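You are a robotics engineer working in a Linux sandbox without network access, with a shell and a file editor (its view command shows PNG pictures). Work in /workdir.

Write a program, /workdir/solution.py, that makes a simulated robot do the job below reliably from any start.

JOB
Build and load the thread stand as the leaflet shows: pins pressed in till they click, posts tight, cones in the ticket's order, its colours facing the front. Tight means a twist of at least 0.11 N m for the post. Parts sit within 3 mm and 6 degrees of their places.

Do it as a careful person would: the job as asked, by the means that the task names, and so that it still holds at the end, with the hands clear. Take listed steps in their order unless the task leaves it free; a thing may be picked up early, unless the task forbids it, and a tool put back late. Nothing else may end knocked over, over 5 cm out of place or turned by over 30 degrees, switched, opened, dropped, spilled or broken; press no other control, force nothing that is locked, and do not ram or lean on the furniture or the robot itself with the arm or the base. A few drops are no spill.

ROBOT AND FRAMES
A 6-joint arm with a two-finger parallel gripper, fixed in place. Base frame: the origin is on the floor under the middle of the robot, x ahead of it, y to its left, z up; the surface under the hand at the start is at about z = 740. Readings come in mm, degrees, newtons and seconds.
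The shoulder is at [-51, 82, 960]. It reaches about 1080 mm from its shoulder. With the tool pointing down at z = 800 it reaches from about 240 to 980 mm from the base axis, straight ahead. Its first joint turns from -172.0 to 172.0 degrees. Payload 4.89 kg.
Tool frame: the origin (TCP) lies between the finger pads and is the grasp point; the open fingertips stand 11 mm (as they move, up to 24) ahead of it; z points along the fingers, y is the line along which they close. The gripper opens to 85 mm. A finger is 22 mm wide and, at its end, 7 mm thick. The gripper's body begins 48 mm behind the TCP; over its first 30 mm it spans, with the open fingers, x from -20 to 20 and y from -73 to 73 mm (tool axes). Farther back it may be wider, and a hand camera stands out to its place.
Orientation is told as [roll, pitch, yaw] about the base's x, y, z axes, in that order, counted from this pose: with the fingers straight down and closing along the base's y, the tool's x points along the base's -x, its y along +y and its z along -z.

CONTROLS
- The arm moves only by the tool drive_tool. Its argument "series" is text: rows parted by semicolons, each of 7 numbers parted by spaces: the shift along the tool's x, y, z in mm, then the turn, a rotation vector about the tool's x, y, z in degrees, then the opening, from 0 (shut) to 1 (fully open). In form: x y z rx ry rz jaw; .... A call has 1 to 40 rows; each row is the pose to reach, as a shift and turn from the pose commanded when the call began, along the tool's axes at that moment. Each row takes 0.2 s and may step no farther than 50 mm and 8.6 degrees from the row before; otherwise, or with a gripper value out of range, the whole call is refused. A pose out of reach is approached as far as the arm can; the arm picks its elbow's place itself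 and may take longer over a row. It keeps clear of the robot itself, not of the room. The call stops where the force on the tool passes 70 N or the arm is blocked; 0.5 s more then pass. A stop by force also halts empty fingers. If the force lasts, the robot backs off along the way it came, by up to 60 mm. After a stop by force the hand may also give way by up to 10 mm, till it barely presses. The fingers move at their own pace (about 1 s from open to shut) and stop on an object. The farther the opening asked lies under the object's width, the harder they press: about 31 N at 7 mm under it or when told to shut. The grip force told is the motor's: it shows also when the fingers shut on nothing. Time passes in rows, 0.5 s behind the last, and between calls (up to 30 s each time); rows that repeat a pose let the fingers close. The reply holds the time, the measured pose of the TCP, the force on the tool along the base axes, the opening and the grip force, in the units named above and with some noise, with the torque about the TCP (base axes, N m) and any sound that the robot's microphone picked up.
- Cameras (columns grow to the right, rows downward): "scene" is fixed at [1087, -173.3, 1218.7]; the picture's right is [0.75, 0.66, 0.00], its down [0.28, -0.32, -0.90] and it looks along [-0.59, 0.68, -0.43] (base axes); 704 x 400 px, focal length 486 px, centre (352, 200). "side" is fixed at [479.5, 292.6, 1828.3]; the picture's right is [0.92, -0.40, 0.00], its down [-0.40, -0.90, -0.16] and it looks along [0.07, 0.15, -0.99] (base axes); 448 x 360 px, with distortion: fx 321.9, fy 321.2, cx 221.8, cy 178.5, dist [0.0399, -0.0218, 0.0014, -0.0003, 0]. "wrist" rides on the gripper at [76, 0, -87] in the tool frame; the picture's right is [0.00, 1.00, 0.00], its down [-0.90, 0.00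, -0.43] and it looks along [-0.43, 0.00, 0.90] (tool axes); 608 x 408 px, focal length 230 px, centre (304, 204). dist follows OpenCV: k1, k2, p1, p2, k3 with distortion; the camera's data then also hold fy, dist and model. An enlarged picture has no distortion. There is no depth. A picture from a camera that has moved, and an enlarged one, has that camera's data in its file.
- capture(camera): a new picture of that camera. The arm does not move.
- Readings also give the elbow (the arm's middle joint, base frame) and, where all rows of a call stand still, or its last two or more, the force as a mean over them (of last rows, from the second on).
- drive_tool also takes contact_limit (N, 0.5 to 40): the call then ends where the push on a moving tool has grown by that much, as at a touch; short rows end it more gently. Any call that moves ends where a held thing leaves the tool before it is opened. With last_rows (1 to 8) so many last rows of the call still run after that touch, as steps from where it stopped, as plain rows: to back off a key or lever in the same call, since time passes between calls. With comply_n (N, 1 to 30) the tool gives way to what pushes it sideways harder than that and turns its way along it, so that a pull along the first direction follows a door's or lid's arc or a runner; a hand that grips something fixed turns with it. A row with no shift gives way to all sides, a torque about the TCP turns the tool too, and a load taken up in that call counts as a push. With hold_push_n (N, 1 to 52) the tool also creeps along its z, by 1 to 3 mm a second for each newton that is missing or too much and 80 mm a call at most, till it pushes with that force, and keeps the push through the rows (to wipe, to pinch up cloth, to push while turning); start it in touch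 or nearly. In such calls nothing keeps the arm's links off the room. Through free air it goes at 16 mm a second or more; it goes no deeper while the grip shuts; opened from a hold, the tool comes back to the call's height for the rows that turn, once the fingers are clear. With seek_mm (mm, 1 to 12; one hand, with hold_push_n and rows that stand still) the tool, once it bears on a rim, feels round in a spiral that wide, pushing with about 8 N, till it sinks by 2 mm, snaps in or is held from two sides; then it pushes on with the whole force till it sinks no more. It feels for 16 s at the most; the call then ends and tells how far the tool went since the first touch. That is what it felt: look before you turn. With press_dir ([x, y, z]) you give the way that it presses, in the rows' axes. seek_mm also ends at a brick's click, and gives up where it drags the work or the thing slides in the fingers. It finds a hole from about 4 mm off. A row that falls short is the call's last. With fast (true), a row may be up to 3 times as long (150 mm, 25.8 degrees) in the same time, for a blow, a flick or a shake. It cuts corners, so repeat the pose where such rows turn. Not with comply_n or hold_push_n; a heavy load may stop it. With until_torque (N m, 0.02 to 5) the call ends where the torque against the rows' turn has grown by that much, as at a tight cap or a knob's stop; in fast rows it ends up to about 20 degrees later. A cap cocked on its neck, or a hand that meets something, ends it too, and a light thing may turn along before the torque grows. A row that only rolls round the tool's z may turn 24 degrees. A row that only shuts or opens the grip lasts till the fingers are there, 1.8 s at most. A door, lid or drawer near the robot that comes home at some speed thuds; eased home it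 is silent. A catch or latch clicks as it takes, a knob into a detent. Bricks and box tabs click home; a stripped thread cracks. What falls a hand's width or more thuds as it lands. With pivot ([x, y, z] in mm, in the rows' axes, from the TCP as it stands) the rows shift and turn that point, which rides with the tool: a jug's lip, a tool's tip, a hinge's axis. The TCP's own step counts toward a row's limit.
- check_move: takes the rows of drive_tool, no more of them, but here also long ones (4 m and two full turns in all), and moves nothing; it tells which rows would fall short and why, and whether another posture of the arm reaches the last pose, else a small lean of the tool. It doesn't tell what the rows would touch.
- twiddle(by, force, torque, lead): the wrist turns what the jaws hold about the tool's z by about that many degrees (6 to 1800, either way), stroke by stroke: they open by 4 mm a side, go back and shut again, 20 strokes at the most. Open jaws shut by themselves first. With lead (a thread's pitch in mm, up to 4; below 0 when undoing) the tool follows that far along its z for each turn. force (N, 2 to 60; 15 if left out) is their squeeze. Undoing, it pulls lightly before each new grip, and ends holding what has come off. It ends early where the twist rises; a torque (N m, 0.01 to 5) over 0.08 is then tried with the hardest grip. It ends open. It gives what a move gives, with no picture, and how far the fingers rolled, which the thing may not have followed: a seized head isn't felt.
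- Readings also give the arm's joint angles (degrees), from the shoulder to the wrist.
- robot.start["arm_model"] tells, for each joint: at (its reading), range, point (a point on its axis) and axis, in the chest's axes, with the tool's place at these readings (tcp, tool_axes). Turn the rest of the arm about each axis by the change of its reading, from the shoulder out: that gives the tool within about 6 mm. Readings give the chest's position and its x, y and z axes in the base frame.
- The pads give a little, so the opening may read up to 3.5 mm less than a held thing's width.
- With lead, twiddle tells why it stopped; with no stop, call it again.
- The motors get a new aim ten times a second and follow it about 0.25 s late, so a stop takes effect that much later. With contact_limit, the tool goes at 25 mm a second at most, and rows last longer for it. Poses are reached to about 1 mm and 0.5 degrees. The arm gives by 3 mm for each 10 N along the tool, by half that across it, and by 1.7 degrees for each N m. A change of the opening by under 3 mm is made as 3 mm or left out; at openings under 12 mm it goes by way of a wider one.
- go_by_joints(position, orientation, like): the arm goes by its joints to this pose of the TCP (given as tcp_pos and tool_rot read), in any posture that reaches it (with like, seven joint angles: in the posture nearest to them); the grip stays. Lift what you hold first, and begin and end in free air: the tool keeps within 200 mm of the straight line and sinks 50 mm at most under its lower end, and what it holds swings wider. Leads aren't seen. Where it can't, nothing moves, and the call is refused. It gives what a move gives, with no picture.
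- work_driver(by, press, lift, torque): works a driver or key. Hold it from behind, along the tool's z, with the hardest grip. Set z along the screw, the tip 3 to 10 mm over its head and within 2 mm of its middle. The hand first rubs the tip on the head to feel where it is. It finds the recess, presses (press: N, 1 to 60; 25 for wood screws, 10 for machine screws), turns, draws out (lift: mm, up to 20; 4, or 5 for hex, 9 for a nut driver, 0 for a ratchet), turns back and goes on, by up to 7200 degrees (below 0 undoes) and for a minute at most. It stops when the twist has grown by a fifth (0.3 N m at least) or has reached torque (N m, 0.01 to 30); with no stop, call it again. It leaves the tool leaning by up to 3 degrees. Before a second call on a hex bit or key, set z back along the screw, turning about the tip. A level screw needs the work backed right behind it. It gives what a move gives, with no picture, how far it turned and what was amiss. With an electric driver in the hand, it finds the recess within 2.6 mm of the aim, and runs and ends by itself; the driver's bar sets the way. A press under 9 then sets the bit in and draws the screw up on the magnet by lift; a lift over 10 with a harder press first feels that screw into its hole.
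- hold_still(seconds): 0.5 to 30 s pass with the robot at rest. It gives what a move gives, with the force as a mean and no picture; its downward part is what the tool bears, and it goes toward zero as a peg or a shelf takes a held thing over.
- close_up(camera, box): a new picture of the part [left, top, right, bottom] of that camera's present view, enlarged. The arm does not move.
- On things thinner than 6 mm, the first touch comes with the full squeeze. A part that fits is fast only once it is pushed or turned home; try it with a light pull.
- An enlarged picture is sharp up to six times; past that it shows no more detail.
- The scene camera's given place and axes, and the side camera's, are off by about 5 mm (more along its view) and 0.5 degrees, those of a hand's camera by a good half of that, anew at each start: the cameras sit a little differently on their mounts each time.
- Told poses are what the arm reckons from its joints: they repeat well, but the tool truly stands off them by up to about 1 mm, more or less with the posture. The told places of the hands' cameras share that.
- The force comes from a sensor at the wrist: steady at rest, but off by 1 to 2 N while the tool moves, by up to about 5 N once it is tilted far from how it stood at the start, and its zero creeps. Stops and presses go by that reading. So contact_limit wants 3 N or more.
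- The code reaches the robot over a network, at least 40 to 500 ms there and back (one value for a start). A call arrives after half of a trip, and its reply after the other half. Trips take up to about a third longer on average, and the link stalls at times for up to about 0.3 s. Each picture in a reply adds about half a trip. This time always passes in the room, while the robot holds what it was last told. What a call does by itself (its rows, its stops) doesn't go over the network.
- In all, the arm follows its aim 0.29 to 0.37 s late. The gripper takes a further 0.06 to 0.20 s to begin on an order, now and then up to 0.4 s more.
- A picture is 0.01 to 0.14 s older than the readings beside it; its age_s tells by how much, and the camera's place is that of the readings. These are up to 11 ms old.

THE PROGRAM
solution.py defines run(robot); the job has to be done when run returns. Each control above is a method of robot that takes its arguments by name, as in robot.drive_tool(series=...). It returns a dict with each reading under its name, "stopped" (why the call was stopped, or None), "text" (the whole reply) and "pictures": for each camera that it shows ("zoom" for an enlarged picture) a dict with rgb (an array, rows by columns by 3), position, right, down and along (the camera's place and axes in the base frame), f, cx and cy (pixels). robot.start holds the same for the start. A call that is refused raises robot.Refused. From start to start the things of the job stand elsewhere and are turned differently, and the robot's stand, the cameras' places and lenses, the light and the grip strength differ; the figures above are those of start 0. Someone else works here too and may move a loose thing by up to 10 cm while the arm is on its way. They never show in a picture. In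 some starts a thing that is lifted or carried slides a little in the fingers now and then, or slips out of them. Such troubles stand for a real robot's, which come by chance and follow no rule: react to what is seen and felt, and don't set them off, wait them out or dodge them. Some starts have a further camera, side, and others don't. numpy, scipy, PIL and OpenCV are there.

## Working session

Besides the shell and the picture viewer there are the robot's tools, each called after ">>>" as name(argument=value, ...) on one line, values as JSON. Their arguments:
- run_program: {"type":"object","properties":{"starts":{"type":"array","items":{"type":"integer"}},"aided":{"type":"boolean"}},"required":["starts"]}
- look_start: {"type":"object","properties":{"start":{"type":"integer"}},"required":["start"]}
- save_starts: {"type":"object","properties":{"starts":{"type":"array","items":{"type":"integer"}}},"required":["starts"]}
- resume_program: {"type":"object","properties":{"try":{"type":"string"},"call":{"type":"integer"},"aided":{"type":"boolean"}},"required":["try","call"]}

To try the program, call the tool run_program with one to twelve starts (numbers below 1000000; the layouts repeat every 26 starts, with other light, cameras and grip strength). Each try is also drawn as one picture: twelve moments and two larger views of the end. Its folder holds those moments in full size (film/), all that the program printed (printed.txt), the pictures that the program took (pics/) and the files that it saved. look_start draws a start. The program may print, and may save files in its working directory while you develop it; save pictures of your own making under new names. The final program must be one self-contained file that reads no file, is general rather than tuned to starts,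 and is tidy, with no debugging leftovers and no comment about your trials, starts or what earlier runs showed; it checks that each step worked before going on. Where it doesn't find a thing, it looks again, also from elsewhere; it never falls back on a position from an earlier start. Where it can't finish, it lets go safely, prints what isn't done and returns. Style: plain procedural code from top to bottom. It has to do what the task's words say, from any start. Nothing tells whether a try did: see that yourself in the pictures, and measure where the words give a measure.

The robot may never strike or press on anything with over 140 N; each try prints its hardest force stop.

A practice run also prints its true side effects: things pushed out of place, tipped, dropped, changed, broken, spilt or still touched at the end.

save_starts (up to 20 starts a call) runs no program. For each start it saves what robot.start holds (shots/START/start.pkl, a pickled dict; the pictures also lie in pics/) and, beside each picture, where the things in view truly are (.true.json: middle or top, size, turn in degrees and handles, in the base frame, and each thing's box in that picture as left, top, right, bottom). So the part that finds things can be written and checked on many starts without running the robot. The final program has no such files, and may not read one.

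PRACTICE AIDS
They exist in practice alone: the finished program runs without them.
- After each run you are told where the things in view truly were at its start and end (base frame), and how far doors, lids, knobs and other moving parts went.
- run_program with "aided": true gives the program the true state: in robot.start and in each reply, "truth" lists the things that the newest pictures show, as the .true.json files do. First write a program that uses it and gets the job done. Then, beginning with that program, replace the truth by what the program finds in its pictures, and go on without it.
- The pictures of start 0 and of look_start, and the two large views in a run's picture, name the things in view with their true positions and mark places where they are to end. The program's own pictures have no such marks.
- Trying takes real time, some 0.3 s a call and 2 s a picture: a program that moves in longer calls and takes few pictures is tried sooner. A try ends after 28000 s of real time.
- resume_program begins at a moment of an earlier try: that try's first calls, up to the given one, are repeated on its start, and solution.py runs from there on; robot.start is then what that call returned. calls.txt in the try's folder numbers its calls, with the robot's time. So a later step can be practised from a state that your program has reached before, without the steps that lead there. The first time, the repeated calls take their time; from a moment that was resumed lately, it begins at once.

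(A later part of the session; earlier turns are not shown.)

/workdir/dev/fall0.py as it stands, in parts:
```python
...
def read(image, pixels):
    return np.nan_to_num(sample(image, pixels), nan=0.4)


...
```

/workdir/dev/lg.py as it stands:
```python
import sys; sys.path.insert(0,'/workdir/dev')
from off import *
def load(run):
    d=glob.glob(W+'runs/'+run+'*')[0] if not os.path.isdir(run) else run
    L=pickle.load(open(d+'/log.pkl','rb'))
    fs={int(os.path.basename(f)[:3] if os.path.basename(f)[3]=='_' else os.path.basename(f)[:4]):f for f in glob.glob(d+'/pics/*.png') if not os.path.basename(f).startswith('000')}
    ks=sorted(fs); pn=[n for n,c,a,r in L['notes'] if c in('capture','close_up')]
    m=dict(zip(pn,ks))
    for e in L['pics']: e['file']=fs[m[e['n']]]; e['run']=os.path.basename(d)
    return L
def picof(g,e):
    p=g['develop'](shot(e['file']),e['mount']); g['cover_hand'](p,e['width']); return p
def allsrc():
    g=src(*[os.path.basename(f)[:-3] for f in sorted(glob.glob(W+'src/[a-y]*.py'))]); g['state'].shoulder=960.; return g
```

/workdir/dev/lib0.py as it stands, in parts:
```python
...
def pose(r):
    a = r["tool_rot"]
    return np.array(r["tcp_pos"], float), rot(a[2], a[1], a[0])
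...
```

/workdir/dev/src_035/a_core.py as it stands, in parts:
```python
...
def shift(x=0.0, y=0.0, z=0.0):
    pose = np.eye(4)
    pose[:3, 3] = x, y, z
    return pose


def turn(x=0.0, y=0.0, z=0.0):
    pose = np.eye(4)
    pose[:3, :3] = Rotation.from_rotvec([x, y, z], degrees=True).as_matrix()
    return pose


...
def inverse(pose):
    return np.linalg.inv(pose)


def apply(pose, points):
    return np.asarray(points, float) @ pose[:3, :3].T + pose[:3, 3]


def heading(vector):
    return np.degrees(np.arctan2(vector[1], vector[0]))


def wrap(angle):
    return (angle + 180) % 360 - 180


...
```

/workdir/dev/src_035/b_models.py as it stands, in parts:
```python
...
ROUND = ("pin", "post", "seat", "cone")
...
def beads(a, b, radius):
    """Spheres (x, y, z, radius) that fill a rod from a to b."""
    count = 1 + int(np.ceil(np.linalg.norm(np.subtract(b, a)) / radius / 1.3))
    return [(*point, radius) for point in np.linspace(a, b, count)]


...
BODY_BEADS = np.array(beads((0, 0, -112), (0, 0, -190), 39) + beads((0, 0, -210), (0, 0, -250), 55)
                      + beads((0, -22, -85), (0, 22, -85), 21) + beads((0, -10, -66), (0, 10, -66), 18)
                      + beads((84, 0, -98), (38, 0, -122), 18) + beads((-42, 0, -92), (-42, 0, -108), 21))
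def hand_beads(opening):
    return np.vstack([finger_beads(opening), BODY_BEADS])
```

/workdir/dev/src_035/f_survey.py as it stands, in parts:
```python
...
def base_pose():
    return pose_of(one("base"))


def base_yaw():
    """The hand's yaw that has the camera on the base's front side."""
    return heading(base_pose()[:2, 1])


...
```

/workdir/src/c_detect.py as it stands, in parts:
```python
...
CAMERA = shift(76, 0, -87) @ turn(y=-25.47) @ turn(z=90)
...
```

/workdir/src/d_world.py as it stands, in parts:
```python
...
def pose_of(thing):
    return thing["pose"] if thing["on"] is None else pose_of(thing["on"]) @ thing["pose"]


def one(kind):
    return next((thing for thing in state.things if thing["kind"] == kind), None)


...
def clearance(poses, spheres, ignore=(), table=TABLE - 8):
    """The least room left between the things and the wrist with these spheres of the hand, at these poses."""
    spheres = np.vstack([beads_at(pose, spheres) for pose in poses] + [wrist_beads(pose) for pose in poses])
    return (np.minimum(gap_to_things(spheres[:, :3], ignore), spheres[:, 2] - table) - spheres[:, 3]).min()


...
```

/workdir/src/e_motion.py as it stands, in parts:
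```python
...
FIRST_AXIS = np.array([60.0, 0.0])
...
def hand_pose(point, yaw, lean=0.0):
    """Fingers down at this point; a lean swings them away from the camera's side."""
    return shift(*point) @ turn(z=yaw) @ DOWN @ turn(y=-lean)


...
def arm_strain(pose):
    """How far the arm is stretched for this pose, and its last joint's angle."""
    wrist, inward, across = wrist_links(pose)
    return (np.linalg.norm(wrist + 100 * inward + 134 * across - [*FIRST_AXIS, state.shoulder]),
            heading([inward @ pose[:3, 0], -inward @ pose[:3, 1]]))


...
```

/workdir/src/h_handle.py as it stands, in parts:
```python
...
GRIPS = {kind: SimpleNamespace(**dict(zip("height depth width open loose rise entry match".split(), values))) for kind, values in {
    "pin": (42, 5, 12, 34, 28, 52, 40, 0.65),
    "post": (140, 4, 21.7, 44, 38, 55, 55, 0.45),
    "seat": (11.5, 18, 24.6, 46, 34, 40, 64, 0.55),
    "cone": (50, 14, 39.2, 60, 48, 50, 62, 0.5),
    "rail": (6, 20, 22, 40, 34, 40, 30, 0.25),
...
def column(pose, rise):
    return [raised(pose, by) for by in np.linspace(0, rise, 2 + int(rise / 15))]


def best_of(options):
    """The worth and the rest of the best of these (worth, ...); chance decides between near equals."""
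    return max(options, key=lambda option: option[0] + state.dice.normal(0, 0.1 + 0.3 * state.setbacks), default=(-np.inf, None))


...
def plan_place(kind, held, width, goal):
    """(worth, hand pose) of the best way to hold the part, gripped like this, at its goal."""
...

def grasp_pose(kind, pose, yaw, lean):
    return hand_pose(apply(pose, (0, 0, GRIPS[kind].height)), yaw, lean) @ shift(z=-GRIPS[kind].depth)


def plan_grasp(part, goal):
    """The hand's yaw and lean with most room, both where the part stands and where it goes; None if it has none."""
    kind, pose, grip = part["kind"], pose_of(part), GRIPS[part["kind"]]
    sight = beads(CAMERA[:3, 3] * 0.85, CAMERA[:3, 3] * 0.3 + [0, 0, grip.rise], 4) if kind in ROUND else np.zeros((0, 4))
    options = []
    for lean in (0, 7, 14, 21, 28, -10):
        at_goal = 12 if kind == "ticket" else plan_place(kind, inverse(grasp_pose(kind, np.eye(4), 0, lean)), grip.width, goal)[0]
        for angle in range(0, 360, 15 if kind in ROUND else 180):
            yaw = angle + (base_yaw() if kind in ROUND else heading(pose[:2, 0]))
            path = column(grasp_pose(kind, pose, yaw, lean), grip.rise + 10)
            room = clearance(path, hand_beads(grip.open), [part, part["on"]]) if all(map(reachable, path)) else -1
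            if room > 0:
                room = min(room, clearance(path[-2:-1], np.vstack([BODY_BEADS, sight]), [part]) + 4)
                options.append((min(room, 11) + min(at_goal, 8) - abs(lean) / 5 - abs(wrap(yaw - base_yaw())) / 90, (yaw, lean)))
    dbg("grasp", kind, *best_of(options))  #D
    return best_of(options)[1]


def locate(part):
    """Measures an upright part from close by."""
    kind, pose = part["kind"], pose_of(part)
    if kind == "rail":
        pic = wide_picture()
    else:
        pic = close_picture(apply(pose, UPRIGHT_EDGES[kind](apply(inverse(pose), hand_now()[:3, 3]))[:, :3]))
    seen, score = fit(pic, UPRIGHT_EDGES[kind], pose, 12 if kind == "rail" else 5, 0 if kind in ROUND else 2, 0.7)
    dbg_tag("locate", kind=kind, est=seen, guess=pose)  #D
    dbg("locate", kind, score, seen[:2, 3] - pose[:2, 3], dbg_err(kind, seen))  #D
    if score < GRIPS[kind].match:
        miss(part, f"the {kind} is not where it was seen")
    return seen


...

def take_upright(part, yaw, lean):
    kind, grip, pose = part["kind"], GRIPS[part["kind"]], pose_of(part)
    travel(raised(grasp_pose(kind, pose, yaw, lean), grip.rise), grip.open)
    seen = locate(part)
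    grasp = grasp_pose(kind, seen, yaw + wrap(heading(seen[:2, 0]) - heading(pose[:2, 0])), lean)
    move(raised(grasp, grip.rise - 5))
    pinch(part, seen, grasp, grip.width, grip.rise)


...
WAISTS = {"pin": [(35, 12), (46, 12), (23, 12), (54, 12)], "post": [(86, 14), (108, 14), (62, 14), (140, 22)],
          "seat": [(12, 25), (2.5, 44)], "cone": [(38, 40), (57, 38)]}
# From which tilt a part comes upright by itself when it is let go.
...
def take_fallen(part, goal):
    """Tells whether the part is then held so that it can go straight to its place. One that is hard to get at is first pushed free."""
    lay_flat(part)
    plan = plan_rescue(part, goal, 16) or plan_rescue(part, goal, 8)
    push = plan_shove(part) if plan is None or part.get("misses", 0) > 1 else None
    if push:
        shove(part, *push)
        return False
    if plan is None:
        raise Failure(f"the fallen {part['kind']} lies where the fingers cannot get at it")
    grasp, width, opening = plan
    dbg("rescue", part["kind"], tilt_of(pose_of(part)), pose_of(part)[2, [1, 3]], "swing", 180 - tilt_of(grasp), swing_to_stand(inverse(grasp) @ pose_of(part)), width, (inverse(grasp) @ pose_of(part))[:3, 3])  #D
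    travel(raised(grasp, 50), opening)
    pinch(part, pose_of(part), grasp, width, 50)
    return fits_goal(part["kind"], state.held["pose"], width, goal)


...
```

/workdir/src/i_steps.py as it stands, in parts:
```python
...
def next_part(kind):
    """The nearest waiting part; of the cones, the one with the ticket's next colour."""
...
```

```bash
cd /workdir && cat runs/037_start23/printed.txt runs/037_start24/printed.txt && python3 build.py && cat build.py src/z_debug.py dev/sh.sh
```

```text
Trying again: the pin slipped out of the fingers
Trying again: the fingers did not close on the cone
Not done: rail, ticket (the fallen rail lies where the fingers cannot get at it).
Trying again: the rail is not in its place
Done.
2029 lines
import sys, glob, re
final = 'final' in sys.argv
parts = [open(f).read() for f in sorted(glob.glob('/workdir/src/*.py'))]
extra = [a for a in sys.argv[1:] if a.endswith('.py')]
text = '\n\n'.join(p.rstrip('\n') + '\n' for p in parts + [open(e).read() for e in extra])
if final:
    text = ''.join(l for l in text.splitlines(True) if not l.rstrip().endswith('#D')).rstrip('\n') + '\n'
open('/workdir/solution.py', 'w').write(text)
compile(text, 'solution.py', 'exec'); print(len(text.splitlines()), 'lines')
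import pickle  #D
LOG = dict(pics=[], notes=[])  #D
NAMES = {'seat': 'cone seat', 'cone': 'embroidery cone', 'rail': 'guide rail', 'ticket': 'colour ticket', 'pin': 'spool pin', 'post': 'post'}  #D
HEIGHT = dict(seat=22, cone=85, rail=12, ticket=48, pin=69, post=165)  #D
def dbg(*a):  #D
    with open('dbg.txt', 'a') as f: print(f"[{LOG.get('n', 0)}]", *[np.round(np.array(v, float), 2).tolist() if isinstance(v, (np.ndarray, float, np.floating)) else v for v in a], file=f)  #D
def dbg_call(control, arguments):  #D
    LOG['n'] = LOG.get('n', 0) + 1  #D
    r = state.reply  #D
    if r.get('truth') and r.get('pictures'): LOG['truth'] = r['truth']  #D
    heard = [l for l in r['text'].splitlines() if l.startswith('heard')]  #D
    LOG['notes'].append((LOG['n'], control, {k: v for k, v in arguments.items() if k != 'series'}, {k: v for k, v in r.items() if k not in ('pictures', 'truth')}))  #D
    if r.get('stopped') or heard: dbg('   ', control, str(r['stopped'])[:17] + '..' + str(r['stopped'])[-28:], heard, r['tcp_pos'], r['force'], r['grip_width'])  #D
def dbg_pic(pic):  #D
    LOG['pics'].append(dict(n=LOG['n'], mount=state.mount, hand=hand_now(), width=state.reply['grip_width'], truth=state.reply.get('truth'), held=state.held and dict(state.held), things=[(t['kind'], pose_of(t), t['on'] and t['on']['kind']) for t in state.things]))  #D
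def dbg_tag(tag, **kw):  #D
    LOG['pics'][-1].update(tag=tag, **kw)  #D
def dbg_err(kind, pose):  #D
    c = [t for t in LOG.get('truth', []) if t['name'] == NAMES.get(kind)]  #D
    if not c: return ''  #D
    mid = apply(pose, (0, 0, HEIGHT[kind] / 2))  #D
    t = min(c, key=lambda t: np.linalg.norm(t['centre'] - mid))  #D
    return f"e{np.round(mid - t['centre'], 1).tolist()}t{tilt_of(pose):.0f}/{t['tilt']}"  #D
def dbg_world():  #D
    B = inverse(base_pose())  #D
    dbg('base', base_pose()[:2, 3], heading(base_pose()[:2, 0]), ' '.join(f"{t['kind']}{np.round((B @ pose_of(t))[:2, 3]).astype(int).tolist()}{t.get('match', 0):.2f}" for t in state.things if t['on'] is None))  #D
def dbg_save():  #D
    pickle.dump(LOG, open('log.pkl', 'wb'))  #D
def dbg_state(kind, goal):  #D
    LOG.setdefault('states', {})[LOG['n']] = pickle.dumps((kind, goal, {k: v for k, v in vars(state).items() if k not in ('robot', 'reply')}))  #D
#!/bin/bash
# short view of a debug log: dev/sh.sh RUN [from-pattern] [lines]
awk "/${2:-.}/{f=1} f" /workdir/runs/$1*/dbg.txt | grep -v -E '\] (base|grasp|locate|place|hole)|^\[[0-9]+\] ticket [0-9-]|drive_tool stopped.*as far' | awk '/found/{l=$1" "$2" "$4" "$5" "$6; next} {if (l!="" && $0 ~ /rescue|upright|shove|FAIL/) print l; l=""; print}' | sed 's/stopped in row/row/; s/pose is now the measured one/!/' | cut -c1-150 | head -${3:-60}
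```

>>> run_program(starts=[23,24], aided=true)

```text
start 23: the program ran to its end; ended at 1032 s after 388 calls; force stops 0; side effects: none; picture: runs/038_start23/film.png
truly, at the start (base frame, mm): cone seat middle [428.0, 411.0, 751.0], turned 124.0 degrees; embroidery cone middle [864.0, 142.0, 783.0], turned -57.0 degrees; cone seat middle [281.0, 777.0, 751.0], turned 152.0 degrees; embroidery cone middle [990.0, 443.0, 783.0], turned -32.0 degrees; cone seat middle [506.0, 605.0, 751.0], turned 15.0 degrees; embroidery cone middle [648.0, 257.0, 783.0], turned -45.0 degrees; cone seat middle [615.0, 370.0, 751.0], turned 65.0 degrees; embroidery cone middle [948.0, 269.0, 783.0], turned -7.0 degrees; guide rail middle [784.0, 564.0, 746.0], turned -49.0 degrees; colour ticket middle [750.0, 282.0, 772.0], turned -47.0 degrees; spool pin middle [453.0, 813.0, 788.0], turned -59.0 degrees; spool pin middle [479.0, 770.0, 788.0], turned -59.0 degrees; spool pin middle [505.0, 728.0, 788.0], turned -59.0 degrees; spool pin middle [531.0, 685.0, 788.0], turned -59.0 degrees; post middle [513.0, 831.0, 826.0], turned -59.0 degrees; post middle [574.0, 728.0, 826.0], turned -59.0 degrees
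truly, at the end (base frame, mm): cone seat middle [634.0, 553.0, 771.0], turned 154.0 degrees; embroidery cone middle [635.0, 553.0, 808.0], turned -117.0 degrees; cone seat middle [766.0, 422.0, 771.0], turned 122.0 degrees; embroidery cone middle [679.0, 509.0, 808.0], turned -54.0 degrees; cone seat middle [722.0, 466.0, 771.0], turned 57.0 degrees; embroidery cone middle [722.0, 466.0, 808.0], turned -90.0 degrees; cone seat middle [678.0, 510.0, 771.0], turned 65.0 degrees; embroidery cone middle [766.0, 422.0, 808.0], turned -22.0 degrees; guide rail middle [784.0, 564.0, 746.0], turned -49.0 degrees; colour ticket middle [750.0, 282.0, 772.0], turned -47.0 degrees; spool pin middle [634.0, 554.0, 783.0], turned -75.0 degrees; spool pin middle [678.0, 510.0, 783.0], turned -121.0 degrees; spool pin middle [722.0, 466.0, 783.0], turned -135.0 degrees; spool pin middle [766.0, 422.0, 783.0], turned -120.0 degrees; post middle [595.0, 592.0, 843.0], turned -57.0 degrees; post middle [805.0, 383.0, 843.0], turned -71.0 degrees
Trying again: the seat is not where it was seen
Trying again: the cone slipped out of the fingers
Not done: rail, ticket (the fallen rail lies where the fingers cannot get at it).

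start 24: the program ran to its end; ended at 1160 s after 407 calls; force stops 0; side effects: none; picture: runs/038_start24/film.png
truly, at the start (base frame, mm): cone seat middle [510.0, 836.0, 751.0], turned -71.0 degrees; embroidery cone middle [758.0, 106.0, 783.0], turned 79.0 degrees; cone seat middle [272.0, 659.0, 751.0], turned 147.0 degrees; embroidery cone middle [790.0, 324.0, 783.0], turned -15.0 degrees; cone seat middle [382.0, 536.0, 751.0], turned -25.0 degrees; embroidery cone middle [715.0, 203.0, 783.0], turned -46.0 degrees; cone seat middle [498.0, 391.0, 751.0], turned 85.0 degrees; embroidery cone middle [821.0, 170.0, 783.0], turned 72.0 degrees; guide rail middle [695.0, 606.0, 746.0], turned -44.0 degrees; colour ticket middle [654.0, 284.0, 772.0], turned -54.0 degrees; spool pin middle [335.0, 757.0, 788.0], turned -42.0 degrees; spool pin middle [372.0, 723.0, 788.0], turned -42.0 degrees; spool pin middle [409.0, 689.0, 788.0], turned -42.0 degrees; spool pin middle [446.0, 655.0, 788.0], turned -42.0 degrees; post middle [387.0, 791.0, 826.0], turned -42.0 degrees; post middle [476.0, 710.0, 826.0], turned -42.0 degrees
truly, at the end (base frame, mm): cone seat middle [694.0, 422.0, 771.0], turned -86.0 degrees; embroidery cone middle [563.0, 553.0, 808.0], turned 2.0 degrees; cone seat middle [651.0, 467.0, 771.0], turned 163.0 degrees; embroidery cone middle [607.0, 510.0, 808.0], turned 1.0 degrees; cone seat middle [607.0, 510.0, 771.0], turned -26.0 degrees; embroidery cone middle [650.0, 466.0, 808.0], turned -1.0 degrees; cone seat middle [563.0, 554.0, 771.0], turned 100.0 degrees; embroidery cone middle [695.0, 422.0, 808.0], turned 147.0 degrees; guide rail middle [629.0, 488.0, 916.0], turned -45.0 degrees; colour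 ticket middle [595.0, 455.0, 784.0], turned -45.0 degrees; spool pin middle [563.0, 554.0, 783.0], turned -75.0 degrees; spool pin middle [607.0, 510.0, 783.0], turned -121.0 degrees; spool pin middle [651.0, 466.0, 783.0], turned 30.0 degrees; spool pin middle [695.0, 422.0, 783.0], turned -105.0 degrees; post middle [524.0, 593.0, 843.0], turned -40.0 degrees; post middle [734.0, 383.0, 843.0], turned -41.0 degrees
Trying again: the cone slipped out of the fingers
Done.
```

```bash
cd /workdir && tail -12 runs/038_start23/dbg.txt | cut -c1-220; grep -n -B6 -A3 "TROUBLE" runs/038_start23/dbg.txt | cut -c1-200 | head -40; cat > /tmp/a.py <<'E'
import sys; sys.path.insert(0,'/workdir/dev')
from lg import *
g=allsrc(); st=g['state']; g['dbg']=lambda *a:0
L=pickle.load(open('/workdir/runs/038_start23/log.pkl','rb'))
n=max(L['states']); kind,goal,S=pickle.loads(L['states'][n]); vars(st).update(S)
globals().update({k:v for k,v in g.items() if not k.startswith('__')})
print(kind, n, st.shoulder)
part=one('rail'); pose=pose_of(part); print(pose[:3,3], heading(pose[:2,0]), apply(inverse(base_pose()),pose[:3,3]), 'leaflet', apply(inverse(base_pose()),pose_of(one('leaflet'))[:3,3]))
grip=GRIPS['rail']
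for lean in (0,7,14,21,28,35,-10,-20):
  for angle in (0,180):
    yaw=angle+heading(pose[:2,0]); path=column(grasp_pose('rail',pose,yaw,lean),50)
    print(lean,angle,[round(x) for x in arm_strain(path[0])],[round(x) for x in arm_strain(path[-1])],round(clearance(path,hand_beads(grip.open),[part]),1))
E
python3 /tmp/a.py
```

```text
[363] cones [0.09]
[366] cones [0.09]
[366] grasp cone 17.21 (np.float64(390.09129798895174), 7)
[369] locate cone 0.77 [-0.18, -0.12] e[-0.9, 0.1, -0.5]t0/0
[372] width 39.9 41.6 [-0.6, 0.3, 2.4]
[373] place cone -45.01
[377] base 0.46 0.45 [0.44, 0.04, -0.09]
[378]     drive_tool stopped in row 24..as far along as the tool got [] [763.2, 422.3, 828.9] [-1.0, -0.1, 2.0] 39.9
[378] touch 0.2 [0.38, 0.39] [-1.0, -0.1, 2.0]
[383] check cones [1.0, 0.94, 1.0, 1.0] [np.int64(0), np.int64(1), np.int64(2), np.int64(3)]
[386] grasp rail -inf None
[386] FAILED the fallen rail lies where the fingers cannot get at it
77-[196] place seat 0.0
78-[200] base 0.79 0.77 [-0.03, -0.41, 0.06]
79-[201]     drive_tool stopped in row 24..as far along as the tool got [] [677.2, 509.1, 789.8] [-0.4, 1.0, 1.4] 24.9
80-[201] touch -0.1 [0.01, -0.13] [-0.4, 1.0, 1.4]
81-[206] grasp seat 16.43 (np.float64(45.09129798895174), 0)
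82-[209] locate seat 0.02 [0.28, 5.27] e[32.4, 58.7, 0.0]t0/0
83:[209] TROUBLE the seat is not where it was seen
84-[212] grasp seat 15.85 (np.float64(375.09129798895174), 0)
85-[215] locate seat 0.91 [-0.03, 0.54] e[-0.2, -0.5, 0.0]t0/0
86-[218] width 24.9 42.2 [0.0, -0.7, 1.4]
--
109-[269] grasp cone -inf None
110-[269] rescue cone 0.0 [0.0, 740.0] swing 45.0 45.0 40 [-26.87, 0.0, 37.25]
111-[274] width 42.9 42.1 [-2.4, -2.3, 0.4]
112-[275] rest cone False 45.1 130 67.0
113-[275] set down cone 0.0 [-295.34, -95.31, 25.2]
114-[276]     drive_tool stopped in row 5:..pose is now the measured one [] [985.5, 436.5, 915.4] [-2.3, -1.2, -0.5] 18.9
115:[276] TROUBLE the cone slipped out of the fingers
116-[282] base 0.85 0.85 [0.04, -0.08, 0.08]
117-[291] found cone 1.02e[-0.1, 0.7, 1.2]t3/0 1.01e[-0.4, 0.7, 1.5]t3/0 1.01e[-0.4, 0.5, 1.7]t3/0
118-[299] found cone 1.07e[-0.4, 0.6, 1.3]t3/0 0.58e[-2.6, -0.7, -6.0]t173/0 0.46e[21.1, 11.3, -22.6]t95/0
rail 383 960.1
[783.34857013 563.63795324 740.        ] 130.80503242103254 [  5.80454697 113.18795445 -20.        ] leaflet [-126.17026303  191.85678182  -20.        ]
0 0 [809, -101] [813, -101] 10.6
0 180 [809, 79] [813, 79] 10.6
7 0 [811, -103] [815, -103] 9.7
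7 180 [807, 81] [812, 81] 9.7
14 0 [814, -106] [819, -106] 8.8
14 180 [807, 82] [811, 82] 8.8
21 0 [818, -108] [822, -108] 8.0
21 180 [808, 84] [811, 84] 8.0
28 0 [824, -111] [827, -111] 7.2
28 180 [809, 86] [812, 86] -4.5
35 0 [830, -114] [833, -114] 4.7
35 180 [812, 88] [813, 88] -12.9
-10 0 [807, -99] [811, -99] 9.3
-10 180 [812, 76] [817, 76] 9.3
-20 0 [808, -96] [811, -96] 8.1
-20 180 [818, 72] [822, 72] 8.1
```

>>> save_starts(starts=[16,17,18,19,20,21,22,23,24,25])

```text
shots/16: start.pkl, pics/000_scene.true.json, pics/000_wrist.true.json, pics/000_side.true.json
shots/17: start.pkl, pics/000_scene.true.json, pics/000_wrist.true.json, pics/000_side.true.json
shots/18: start.pkl, pics/000_scene.true.json, pics/000_wrist.true.json, pics/000_side.true.json
shots/19: start.pkl, pics/000_scene.true.json, pics/000_wrist.true.json, pics/000_side.true.json
shots/20: start.pkl, pics/000_scene.true.json, pics/000_wrist.true.json, pics/000_side.true.json
shots/21: start.pkl, pics/000_scene.true.json, pics/000_wrist.true.json, pics/000_side.true.json
shots/22: start.pkl, pics/000_scene.true.json, pics/000_wrist.true.json, pics/000_side.true.json
shots/23: start.pkl, pics/000_scene.true.json, pics/000_wrist.true.json, pics/000_side.true.json
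shots/24: start.pkl, pics/000_scene.true.json, pics/000_wrist.true.json, pics/000_side.true.json
shots/25: start.pkl, pics/000_scene.true.json, pics/000_wrist.true.json, pics/000_side.true.json
```

```bash
cd /workdir && cat src/g_lost*; grep -h -A3 "rescue cone" runs/0[23]*/dbg.txt | grep -E "width" | awk '{print $3}' | tr '\n' ' '; echo; grep -h "grasp" runs/03[5-8]*/dbg.txt | awk '{print $3, $NF}' | sort | uniq -c | tr '\n' ';'
```

```text
# ---------------------------------------------------------------- finding a part that has fallen

UNSURE = 0.4
UPRIGHT_EDGES = {"pin": pin_edges, "post": post_edges, "seat": seat_edges, "cone": cone_edges, "rail": rail_edges,
                 "ticket": racked_ticket_edges}


def ramp(value, low, high):
    return np.clip((value - low) / (high - low), 0, 1)


def scale_of(pic):
    """Pixels to the millimetre, near the table."""
    return 0.9 * pic["f"] / (pic["eye"][2, 3] - TABLE)


def cover(pic, solids):
    """The pixels that these solids take up; each comes with the pose of its thing."""
    mask = np.zeros_like(pic["clear"])
    for pose, (place, half, _) in solids:
        corners = project(pic, apply(pose @ place, brick(half[0], half[1], -half[2], half[2])))
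        cv2.fillConvexPoly(mask, cv2.convexHull(np.clip(corners, -9999, 9999).astype(np.int32)), 1)
    return mask


def off_leaflet(pic):
    return 1 - cover(pic, [(pose_of(thing), solid) for thing in state.things if thing["kind"] == "leaflet" for solid in SOLIDS["leaflet"][:2]])


def tint_of(pic):
    return cv2.GaussianBlur(pic["log"], (0, 0), 1.2) - state.table


def hue_match(tint, colour):
    hues, own = tint[..., ::2] - tint[..., 1:2], colour[::2] - colour[1]
    share = hues @ own / (own @ own)
    return ramp(share, 0.3, 0.6) * ramp(np.linalg.norm(hues - share[..., None] * own, axis=-1) / np.linalg.norm(own), 0.5, 0.3)


def likeness(pic, part):
    """How much each pixel looks like this part, from 0 to 1."""
    tint = tint_of(pic)
    light, red, blue = tint.mean(-1), tint[..., 0] - tint[..., 1], tint[..., 2] - tint[..., 1]
    steel = ramp(blue, 0.02, 0.05) * ramp(blue, 0.16, 0.12) * ramp(np.abs(red), 0.12, 0.08) * ramp(light, 0.42, 0.3) * ramp(light, -0.9, -0.7)
    if part["kind"] == "pin":
        return steel
    if part["kind"] == "post":
        wide, narrow = (cv2.getStructuringElement(cv2.MORPH_ELLIPSE, (2 * int(mm * scale_of(pic)) + 1,) * 2) for mm in (6.5, 4))
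        return np.maximum(steel, cv2.dilate(ramp(cv2.morphologyEx(light, cv2.MORPH_TOPHAT, wide), 0.2, 0.4), narrow))
    if part["kind"] == "seat":
        return ramp(light, -0.3, -0.5) * ramp(np.ptp(tint, axis=-1), 0.25, 0.15)
    if part["kind"] == "rail":
        return ramp(blue, 0.15, 0.3) * ramp(red, 0.02, 0.08)
    if part["kind"] == "cone":
        return hue_match(tint, part["colour"])
    base = cover(pic, [(base_pose(), SOLIDS["base"][0])])
    paper, back = ramp(tint.min(-1), 0.1, 0.25) * (1 - (1 - UNSURE) * base), ramp(red - blue, 0.04, 0.07) * ramp(red, 0.14, 0.1)
    return np.max([paper, back, ramp(np.ptp(tint, axis=-1), 0.2, 0.35) * ~is_wood(tint)], axis=0) * off_leaflet(pic)


def add_matte(pic, part):
    """Notes where the picture may show the part; behind the hand and the known things that is unsure."""
    known = cover(pic, [(pose_of(thing), solid) for thing in state.things
                        for solid in SOLIDS[thing["kind"]][thing["kind"] in ("base", "holder", "leaflet", "stand"):]])
    matte = likeness(pic, part).astype(np.float32)
    pic["matte"] = np.where(pic["clear"] < 0.5, UNSURE, np.where(known > 0.5, np.minimum(matte, UNSURE), matte))


def read_matte(pic, pixels, blur):
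    return np.nan_to_num(sample(cv2.GaussianBlur(pic["matte"], (0, 0), blur * scale_of(pic)), pixels), nan=UNSURE)


def add_grain(pic):
    """Notes which way the picture's edges run, as a doubled angle; faint edges count like strong ones."""
    smooth = cv2.GaussianBlur(pic["log"], (0, 0), 1.0)
    slope = cv2.Sobel(smooth, -1, 1, 0) + 1j * cv2.Sobel(smooth, -1, 0, 1)
    square = (slope ** 2).sum(-1)
    field = cv2.GaussianBlur(np.dstack([square.real, square.imag, (np.abs(slope) ** 2).sum(-1)]), (0, 0), 1.2)
    pic["grain"] = field[..., :2] / (field[..., 2:] + np.median(field[..., 2])) * pic["clear"][..., None]


def alignment(pics, model, pose, offsets=np.zeros((1, 3))):
    """How well the pictures' edges run along the model's, for each offset from this pose."""
    total = 0
    for pic in pics:
        points, _, normals, _ = lay_out(pic, model, pose)
        doubled = np.column_stack([normals[:, 0] ** 2 - normals[:, 1] ** 2, 2 * normals.prod(1)])
        total += np.nan_to_num((sample(pic["grain"], project(pic, apply(pose, points + offsets[:, None]))) * doubled).sum(-1)).mean(1)
    return total / len(pics)


def scatter(poses, kind, mm, count):
    """Random poses that move a part by about mm from these; the first stays as it is."""
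    poses = poses[np.arange(count) % len(poses)].copy()
    size = state.dice.random((count, 1)) ** 0.5
    size[0] = 0
    half = np.ptp(np.vstack(PIECES[kind]), axis=0) / 2
    angles = mm / np.array([half[1:].max(), half[::2].max(), np.inf if kind in ROUND else half[:2].max()])
    poses[:, :3, :3] = poses[:, :3, :3] @ Rotation.from_rotvec(size * state.dice.normal(0, angles, (count, 3))).as_matrix()
    poses[:, :3, 3] += size * state.dice.normal(0, mm, (count, 3))
    return poses


def placed(poses, points):
    return points @ poses[:, :3, :3].transpose(0, 2, 1) + poses[:, None, :3, 3]


def chords(places, kind, count):
    """Random poses amid these places, with the part's length along the line between two of them."""
    a, b = places[state.dice.integers(len(places), size=(2, count))] + state.dice.normal(0, 2, (2, count, 3))
    across = np.cross(b - a, state.dice.normal(0, 1, (count, 3)))
    axes = np.stack([b - a, across, np.cross(b - a, across)], -1)
    poses = np.tile(np.eye(4), (count, 1, 1))
    poses[:, :3, :3] = np.roll(axes / np.linalg.norm(axes, axis=1, keepdims=True), -(kind in ROUND), -1)
    poses[:, :3, 3] = (a + b) / 2
    return poses


def body_points(kind):
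    """Points spread through a part, about its middle."""
    lengths = [np.ptp(piece, axis=0).max() for piece in PIECES[kind]]
    points = []
    for piece, length in zip(PIECES[kind], lengths):
        count = 4 + int(36 * length / sum(lengths))
        a, b = piece[state.dice.integers(len(piece), size=(2, count))]
        points.append(0.9 * (a + (b - a) * state.dice.random((count, 1))) + 0.1 * piece.mean(0))
    return np.vstack(points) - MIDDLES[kind]


def climb(poses, kind, worth):
    """(worth, pose) of the best pose that a random search reaches from these."""
    for mm, count in ((1, len(poses)), (8, 4000), (5, 3000), (3, 2000), (2, 2000)):
        poses = scatter(poses, kind, mm, count)
        scores = worth(poses)
        poses = poses[np.argsort(-scores)[:count // 100]]
    return scores.max(), poses[0]


def sight_lines(pic, poses):
    """The direction to the camera, in the axes of each of these poses."""
    sight = np.einsum("ni,nij->nj", pic["eye"][:3, 3] - poses[:, :3, 3], poses[:, :3, :3])
    return sight / np.linalg.norm(sight, axis=1, keepdims=True)


def rough_poses(pics, kind, around, reach):
    """Poses of the part's middle that cover most of its mattes."""
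    def covered(poses):
        points = placed(poses, body)
        return sum(np.linalg.norm(sight_lines(pic, poses) / body.std(0), axis=1) * (read_matte(pic, project(pic, points), 1.5).mean(1) - 0.45)
                   for pic in pics) - 1e9 * (points[..., 2].min(1) < TABLE - 6)

    ticks = np.arange(-reach, reach, 4.0)
    places = np.stack(np.meshgrid(around[0] + ticks, around[1] + ticks, TABLE + np.arange(4, 195 if kind == "rail" else 130, 4.0)), -1)
    scores = np.prod([read_matte(pic, project(pic, places), 2) + 0.1 for pic in pics], axis=0)
    places = places.reshape(-1, 3)[np.argsort(-scores.ravel())[:8000]]
    places = places[gap_to_all(places) > 1]
    body = body_points(kind)
    found = []
    while len(places) > 3 and len(found) < 6:
        near = np.linalg.norm(places - places[0], axis=1) < 15 + 0.5 * np.ptp(body, axis=0).max()
        found.append(climb(chords(places[near][:2500 if kind == "rail" else 600], kind, 10000), kind, covered))
        places = places[~near]
    return [pose for _, pose in sorted(found, key=lambda option: -option[0])[:3]]


def settle(pics, kind, pose):
    """Brings a pose of the part's middle to where its outline fits best and it rests on something. Gives (score, pose of its foot)."""
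    to_foot = shift(*-MIDDLES[kind])
    model, spheres = moved_model(lambda eye: silhouette(kind, eye), to_foot), beads_at(to_foot, PART_BEADS[kind])
    for mm in (6, 5, 4, 3, 2, 2, 1.5, 1, 1, 0.7, 0.5):
        poses = scatter(pose[None], kind, mm, 300)
        width, scores = np.clip(mm, 1.0, 3.0), 0
        for pic in pics:
            points, _, normals, contrast = lay_out(pic, model, pose)
            pixels, step = project(pic, placed(poses, points)), normals * scale_of(pic)
            inside, outside = read_matte(pic, np.array([pixels + (width + 1) * step, pixels - (width + 1) * step]), width / 2)
            image = cv2.GaussianBlur(pic["log"], (0, 0), max(0.8, width / 4 * scale_of(pic)))
            scores += (inside - outside + 0.5 * agreement(image, pixels, step, contrast, width / 2)).mean(1) / len(pics)
        scores -= 0.5 * (kind == "rail") * np.abs(poses[:, 2, 1:3]).min(1)
        tipped = (poses[:, 2, 2] < 0.98) | (kind not in ROUND)
        room = (gap_to_all(placed(poses, spheres[:, :3]), most=30.0) - spheres[:, 3]).min(1)
        best = np.argmax(scores - tipped * (0.03 * np.clip(-room, 0, 10) + 0.006 * (poses[:, 2, 3] - pose[2, 3])))
        pose = poses[best]
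    score = scores[best] - 0.03 * tipped[best] - 0.02 * min(max(room[best], -room[best] * tipped[best]), 15)
    return (score + alignment(pics, model, pose)[0]) / 2, pose @ to_foot


def face_rail(pics, pose):
    """A rail's outline leaves two faces for its eyelets: takes the one where they shine, or else the hidden one."""
    def shine(option):
        rings = np.vstack([ring(4, 12.5, EITHER, 8, x)[:, :3] for x in HOLES])
        steps = [np.nan_to_num(np.subtract(*sample(pic["log"], project(pic, apply(option, [rings, rings + [15, 0, 0]])))))
                 for pic in pics if unit(apply(inverse(option), pic["eye"][:3, 3]))[2] > 0.25]
        return sum(np.percentile(step[:, 1], 60) - 0.15 for step in steps)

    return max((pose @ shift(x, 0, 6) @ turn(x=flip) @ shift(z=-6) for x in sorted(range(-12, 13, 2), key=abs) for flip in (0, 180)), key=shine)


def face_ticket(pics, pose):
    """A ticket's outline leaves four ways for its print: takes the one that reads right, or else one that hides it."""
    def reads(option):
        return sum(in_order(patch_colours(pic, option)) - 0.3 for pic in pics if unit(apply(inverse(option), pic["eye"][:3, 3]))[1] < -0.25)

    return max((pose @ shift(z=24) @ turn(*half) @ shift(z=-24) for half in np.vstack([np.zeros(3), 180 * np.eye(3)])),
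               key=lambda option: reads(option) + 0.01 * option[2, 2])


def stand_upright(pics, kind, pose):
    """Fits the edges of the part standing upright about here. Gives (score, pose)."""
    pose = shift(*apply(pose, MIDDLES[kind]) - MIDDLES[kind]) @ turn(z=heading(pose[:2, 0]))
    pose = refine(pics, UPRIGHT_EDGES[kind], pose, (5, 5, 5, 0, 0, 0 if kind in ROUND else 2), 3.0)
    return np.mean([match(pic, UPRIGHT_EDGES[kind], pose) for pic in pics]), pose


def standing_posts(pics, around, reach):
    """An upright post mirrors what is round it, so it is sought by its edges alone."""
    def model(eye):
        return np.vstack([silhouette("post", eye), ring(10.8, 149, EITHER)])

    found = []
    tiles, ticks = np.arange(-(reach // 60), reach // 60 + 1) * 60, np.arange(-30, 30, 1.5)
    offsets = np.array([(x, y, 0) for x in ticks for y in ticks])
    for x, y, z in itertools.product(tiles, tiles, (0, 4, 20, 25)):
        pose = shift(around[0] + x, around[1] + y, TABLE + z)
        scores = alignment(pics, model, pose, offsets)
        pose = pose @ shift(*offsets[scores.argmax()])
        gaps = gap_to_all(apply(pose, [(0, 0, 0), (0, 0, 30), (0, 0, 100)]))
        if gaps[0] < 3 < gaps[1:].min():
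            found.append((scores.max(), pose))
    return found


def colour_rows(pic):
    """Where a picture shows the ticket's four colours in a row: places along the lines of sight to the row's ends."""
    firsts, lasts = (cv2.connectedComponentsWithStats(np.uint8(hue > 0.5))[3][1:] for hue in pic["hues"][::3])
    for row in (np.linspace(a, b, 4) for a in firsts for b in lasts if 10 < np.linalg.norm(a - b) / scale_of(pic) < 80):
        if all(hue[round(y), round(x)] > 0.5 for hue, (x, y) in zip(pic["hues"], row)):
            rays = np.column_stack([(row[::3] - pic["centre"]) / pic["f"], np.ones(2)]) @ pic["eye"][:3, :3].T
            yield np.vstack([pic["eye"][:3, 3] + np.outer((TABLE + np.arange(0, 110, 2) - pic["eye"][2, 3]) / ray[2], ray) for ray in rays])


def printed_tickets(pics):
    """The ticket may be as pale as what is behind it, so it is also sought by its print alone."""
    inner = np.array([(x, -1, z) for x in (-4, 4) for z in (-6, 0, 7.5)])
    outer = np.array([(x, -1, z) for x in (-3, 3) for z in (-11, 12.5)] + [(-9, -1, 0), (9, -1, 0)])

    def shown(poses):
        steps = [[np.nan_to_num(sample(hue, project(pic, placed(poses, np.vstack([inner, outer]) + (x, 0, 0))))) @ np.repeat([1, -1], 6) / 6
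                  for hue, x in zip(pic["hues"], PATCHES)] for pic in pics]
        return sum(ramp(-sight_lines(pic, poses)[:, 1], 0.05, 0.25) * (np.mean(step, axis=0) - 0.1) for pic, step in zip(pics, steps))

    def model(eye):
        return np.vstack([silhouette("ticket", eye)] + [print_edges(eye)] * bool(unit(eye)[1] < -0.15))

    found = []
    for pic in pics:
        pic["hues"] = [np.float32(hue_match(tint_of(pic), colour) * off_leaflet(pic)) for colour in state.order]
    for places in itertools.islice((places for pic in pics for places in colour_rows(pic)), 8):
        pose = climb(chords(places, "ticket", 30000), "ticket", shown)[1] @ shift(*-MIDDLES["ticket"])
        pose = refine(pics, model, pose, (5, 5, 5, 10, 10, 10), 2.5)
        scores = [match(pic, print_edges, pose) for pic in pics if unit(apply(inverse(pose), pic["eye"][:3, 3]))[1] < -0.2]
        if max(scores, default=0) > 0.55:
            found.append((max(scores) + 0.2 * sum(scores), pose))
    return found


def best_pose(pics, part, around, reach):
    """(score, pose) of what looks most like the part within reach of this point."""
    kind = part["kind"]
    for pic in pics:
        add_matte(pic, part)
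        add_grain(pic)
    found = [settle(pics, kind, pose @ turn(x=flip)) for pose in rough_poses(pics, kind, around, reach)
             for flip in (0, 180 if kind in ROUND else 90)]
    found += standing_posts(pics, around, reach) if kind == "post" else printed_tickets(pics) if kind == "ticket" else []
    dbg("found", kind, *[f"{s:.2f}{dbg_err(kind, p)}" for s, p in sorted(found, key=lambda f: -f[0])[:3]])  #D
    score, pose = max(found, key=lambda option: option[0], default=(0, None))
    if score > 0 and kind not in ROUND:
        pose = face_rail(pics, pose) if kind == "rail" else face_ticket(pics, pose)
    return score, pose


def views(point, size):
    """Close pictures of what lies within size of this point, from four sides."""
    pics = []
    for u, v in ((0, -190), (190, -30), (0, 70), (-190, -30)):
        eye = point + base_pose()[:3, :3] @ (u, v, 0)
        hover(hand_pose((*eye[:2], 1000), base_yaw()) @ shift(x=-CAMERA[0, 3]))
        pics.append(close_picture(point, size))
    return pics


def confirm(part, point):
    """The part's pose, if it lies about this point."""
    kind = part["kind"]
    size = MIDDLES[kind].max() + (185 if kind == "rail" else 35)
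    pics = views(point, size)
    score, pose = best_pose(pics, part, point, size)
    dbg_tag("confirm", kind=kind, part=part, where=point, size=size)  #D
    if score < (0.6 if kind == "ticket" else 0.47):
        return None
    if tilt_of(pose) < {"pin": 4, "post": 4, "ticket": 0}.get(kind, 12):
        upright_score, upright = stand_upright(pics, kind, pose)
        dbg("upright", upright_score, upright[2, 3], dbg_err(kind, upright))  #D
        if upright_score > 0.55:
            return upright
    return pose


def find_lost():
    """Searches for the lost part, first round where it was last, then all over the bench."""
    part = state.lost
    kind, last = part["kind"], np.r_[apply(part["pose"], MIDDLES[part["kind"]])[:2], TABLE + 25]
    pics = [look_down(point, base_yaw()) for point in (last, base_pose()[:3, 3])]
    check_base(pics[1])
    take_stock(pics, [other for other in LOOSE if other != kind])
    farther = [apply(base_pose(), (u, v, 0)) for u in (-440, -220, 0, 200, 400) for v in (-140, 90)]
    for point in [last] + sorted(farther, key=lambda point: np.linalg.norm(point - last)):
        score, pose = best_pose(views(point, 170), part, point, 170)
        dbg_tag("search", kind=kind, part=part, where=point, size=170)  #D
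        pose = confirm(part, apply(pose, MIDDLES[kind])) if score > 0.35 else None
        if pose is not None:
            state.things.append(dict(part, pose=pose))
            state.lost = None
            return state.things[-1]
    raise Failure(f"the {kind} that fell was not found")
39.1 41.0 42.9 41.7 
     63 cone 0);      3 cone 14);      4 cone 7);      2 cone None;     62 pin 0);      2 pin 7);     26 post 0);      1 post 14);      1 post 21);      4 post 7);     14 rail 0);      1 rail 21);      2 rail 7);      1 rail None;     66 seat 0);      3 seat 14);      1 seat 21);     17 ticket 0);
```

```bash
cd /workdir && grep -l "grasp cone -inf" runs/0[23]*/dbg.txt; python3 - <<'E'
import json,glob,pickle,numpy as np
print(json.dumps(json.load(open('shots/23/pics/000_scene.true.json')))[:400])
for s in range(26):
    T={}
    for f in glob.glob(f'shots/{s}/pics/*.true.json'):
        j=json.load(open(f)); j=j['things'] if isinstance(j,dict) and 'things' in j else j
        for t in j:
            c=t.get('centre') or t.get('middle')
            if c: T[(t['name'],round(c[0]),round(c[1]))]=c
    S=pickle.load(open(f'shots/{s}/start.pkl','rb'))
    far={}
    for (n,_,_),c in T.items(): far.setdefault(n,[]).append(np.hypot(c[0]-60,c[1]))
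    print(s,len(T),S['chest position'][2],np.round(S['arm_model']['joints'][0]['point'],0) if 'joints' in S['arm_model'] else '', ' '.join(f"{n.split()[-1]}:{min(v):.0f}-{max(v):.0f}" for n,v in sorted(far.items())))
E
```

```text
runs/038_start23/dbg.txt
{"time_s": 0.0, "things": [{"name": "cone seat", "centre": [428.0, 411.0, 751.0], "size": [44.0, 44.0, 22.0], "yaw": 124.0, "tilt": 0, "foot_top_z": [740.0, 762.0], "box": [253, 223, 276, 241]}, {"name": "embroidery cone", "centre": [864.0, 142.0, 783.0], "size": [47.0, 47.0, 85.0], "yaw": -57.0, "tilt": 0, "foot_top_z": [740.0, 825.0], "box": [476, 320, 515, 387]}, {"name": "cone seat", "centre":
0 16 960.0  ticket:561-561 seat:607-757 cone:716-891 rail:883-883 post:860-937 pin:803-904
1 16 960.1  ticket:485-485 seat:408-593 cone:630-770 rail:714-714 post:640-698 pin:579-658
2 16 959.9  ticket:535-535 seat:509-687 cone:579-744 rail:744-744 post:827-898 pin:770-862
3 16 959.9  ticket:567-567 seat:549-626 cone:710-837 rail:784-784 post:785-812 pin:723-760
4 16 960.0  ticket:576-576 seat:616-984 cone:663-943 rail:876-876 post:817-856 pin:755-807
5 16 960.0  ticket:553-553 seat:513-880 cone:565-859 rail:805-805 post:747-785 pin:685-737
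6 16 960.0  ticket:562-562 seat:524-595 cone:659-870 rail:792-792 post:712-761 pin:651-717
7 16 959.9  ticket:523-523 seat:437-499 cone:610-811 rail:714-714 post:648-717 pin:589-682
8 16 959.9  ticket:616-616 seat:581-765 cone:653-875 rail:887-887 post:842-926 pin:788-897
9 16 960.1  ticket:566-566 seat:472-828 cone:536-871 rail:819-819 post:711-711 pin:649-653
10 16 960.0  ticket:544-544 seat:421-710 cone:554-756 rail:767-767 post:744-766 pin:683-713
11 16 960.0  ticket:612-612 seat:569-768 cone:656-932 rail:781-781 post:866-881 pin:805-826
12 16 959.9  ticket:521-521 seat:477-583 cone:592-862 rail:798-798 post:691-760 pin:632-725
13 16 960.0  ticket:605-605 seat:597-697 cone:654-903 rail:900-900 post:867-869 pin:805-810
14 16 960.0  ticket:557-557 seat:478-949 cone:701-870 rail:800-800 post:666-669 pin:605-611
15 16 960.0  ticket:545-545 seat:575-955 cone:682-834 rail:835-835 post:848-890 pin:786-841
16 16 960.1  ticket:612-612 seat:575-643 cone:787-996 rail:883-883 post:751-791 pin:689-742
17 16 960.1  ticket:650-650 seat:549-710 cone:627-895 rail:859-859 post:863-881 pin:802-826
18 16 959.8  ticket:645-645 seat:614-927 cone:628-836 rail:826-826 post:807-852 pin:746-805
19 16 960.0  ticket:539-539 seat:446-529 cone:709-851 rail:718-718 post:735-746 pin:675-690
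20 16 959.8  ticket:552-552 seat:490-559 cone:625-792 rail:613-613 post:800-833 pin:737-783
21 16 960.0  ticket:585-585 seat:616-947 cone:713-923 rail:869-869 post:821-823 pin:760-765
22 16 960.0  ticket:575-575 seat:533-747 cone:689-896 rail:846-846 post:867-911 pin:805-865
23 16 960.1  ticket:745-745 seat:552-808 cone:642-1030 rail:918-918 post:891-946 pin:831-903
24 16 959.9  ticket:658-658 seat:587-949 cone:686-799 rail:878-878 post:823-856 pin:760-805
25 16 959.9  ticket:637-637 seat:556-884 cone:665-919 rail:829-829 post:805-818 pin:744-761
```

```bash
cd /workdir && cat dev/ed.py && cat dev/x/resume.py && python3 - <<'E'
import sys; sys.path.insert(0,'dev')
p='src/h_handle.py'; s=open(p).read()
a=s.index('def grasp_pose'); b=s.index('def locate')
s=s[:a]+'''def grasp_pose(kind, pose, yaw, lean, roll=0.0):
    """A slanted hand takes a low part a little higher, to keep the corners of its fingertips clear."""
    height = GRIPS[kind].height + (kind in ("seat", "rail")) * (0.14 * abs(lean) + 0.2 * abs(roll))
    return hand_pose(apply(pose, (0, 0, height)), yaw, lean) @ turn(x=roll) @ shift(z=-GRIPS[kind].depth)


def plan_grasp(part, goal):
    """The hand's yaw, lean and roll with most room, both where the part stands and where it goes; None if it has none.
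    A slanted hand reaches farther."""
    kind, pose, grip = part["kind"], pose_of(part), GRIPS[part["kind"]]
    sight = beads(CAMERA[:3, 3] * 0.85, CAMERA[:3, 3] * 0.3 + [0, 0, grip.rise], 4) if kind in ROUND else np.zeros((0, 4))
    rolls = (0, 5, -5, 10, -10, 16, -16) if kind == "rail" else (0,)
    options = []
    for lean in (0, 7, 14, 21, 28, -10) + (35, 42) * (kind in ROUND):
        at_goal = 12 if kind == "ticket" else plan_place(kind, inverse(grasp_pose(kind, np.eye(4), 0, lean)), grip.width, goal)[0]
        for angle, roll in itertools.product(range(0, 360, 15 if kind in ROUND else 180), rolls):
            yaw = angle + (base_yaw() if kind in ROUND else heading(pose[:2, 0]))
            path = column(grasp_pose(kind, pose, yaw, lean, roll), grip.rise + 10)
            room = clearance(path, hand_beads(grip.open), [part, part["on"]]) if all(map(reachable, path)) else -1
            if room > 0:
                room = min(room, clearance(path[-2:-1], np.vstack([BODY_BEADS, sight]), [part]) + 4)
                slant = abs(lean) / 5 + abs(roll) + abs(wrap(yaw - base_yaw())) / 90
                options.append((min(room, 11) + np.clip(at_goal, -20, 8) - slant, (yaw, lean, roll)))
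    dbg("grasp", kind, at_goal, *best_of(options))  #D
    return best_of(options)[1]


'''+s[b:]
s=s.replace('''def take_upright(part, yaw, lean):''','''def take_upright(part, yaw, lean, roll):''')
s=s.replace('grasp_pose(kind, pose, yaw, lean), grip.rise), grip.open)','grasp_pose(kind, pose, yaw, lean, roll), grip.rise), grip.open)')
s=s.replace('heading(pose[:2, 0])), lean)','heading(pose[:2, 0])), lean, roll)')
s=s.replace('''f"the fallen {part['kind']} lies where''','''f"the {part['kind']} lies where''')
s=s.replace('"cone": [(38, 40), (57, 38)]','"cone": [(38, 41), (57, 38.5)]')
s=s.replace('dbg("grasp", kind, at_goal, *best_of','dbg("grasp", kind, *best_of')
open(p,'w').write(s)
E
cat > /tmp/a.py <<'E'
import sys,time; sys.path.insert(0,'/workdir/dev')
from lg import *
g=allsrc(); st=g['state']; g['dbg']=lambda *a:0
L=pickle.load(open('/workdir/runs/038_start23/log.pkl','rb'))
globals().update({k:v for k,v in g.items() if not k.startswith('__')})
for n in sorted(L['states']):
    kind,goal,S=pickle.loads(L['states'][n]); vars(st).update(S)
    if st.lost or st.held: continue
    part=next_part(kind); t=time.time(); plan=plan_grasp(part,base_pose()@goal)
    ag=plan and plan_place(kind, inverse(grasp_pose(kind, np.eye(4), 0, plan[1])), GRIPS[kind].width, base_pose()@goal)[0]
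    print(n,kind,round(np.hypot(*(pose_of(part)[:2,3]-FIRST_AXIS))),plan and np.round(plan),ag and round(ag,1),round(time.time()-t,1))
E
python3 /tmp/a.py
```

```text
def sub(f,a,b):
    f='/workdir/src/'+f; s=open(f).read(); assert s.count(a)==1,(f,s.count(a),a); open(f,'w').write(s.replace(a,b))
def span(f,a,b,new):
    f='/workdir/src/'+f; s=open(f).read(); i=s.index(a); j=s.index(b,i) if b else len(s); open(f,'w').write(s[:i]+new+s[j:])
def run(robot):
    name, n = open('/workdir/dev/resume.txt').read().split()
    kind, goal, saved = pickle.loads(pickle.load(open(f'/workdir/runs/{name}/log.pkl', 'rb'))['states'][int(n)])
    vars(state).update(saved); state.robot, state.reply = robot, robot.start; LOG['n'] = int(n)
    if 'wrist' not in robot.start.get('pictures', {}): robot.start['pictures'] = call('capture', camera='wrist')['pictures']
    try:
        fit_part(kind, goal); print('Done.')
    except (Trouble, Failure) as t:
        print('Not done', t)
    finally:
        dbg_save()
    stand_clear()
38 pin 830 [90.  0.  0.] 10.4 1.4
58 pin 852 [120.   0.   0.] 10.4 1.3
78 pin 876 [105.   0.   0.] 10.4 1.3
98 pin 902 [60.  7.  0.] 9.6 1.1
118 post 890 [45.  7.  0.] 12.0 0.9
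144 post 945 [45. 21.  0.] 12.0 0.7
169 seat 551 [60.  0.  0.] 4.5 1.4
186 seat 666 [45.  0.  0.] 5.4 1.9
203 seat 751 [45.  0.  0.] 5.4 1.7
209 seat 751 [60.  0.  0.] 5.4 1.7
226 seat 807 [45.  0.  0.] 4.5 1.5
249 cone 817 [45.  0.  0.] 11.0 1.6
266 cone 1033 None None 1.1
346 cone 642 [45.  0.  0.] 11.2 1.9
363 cone 927 [390.   7.   0.] 7.8 1.4
383 rail 917 [131.   0.   5.] 10.5 0.3
```

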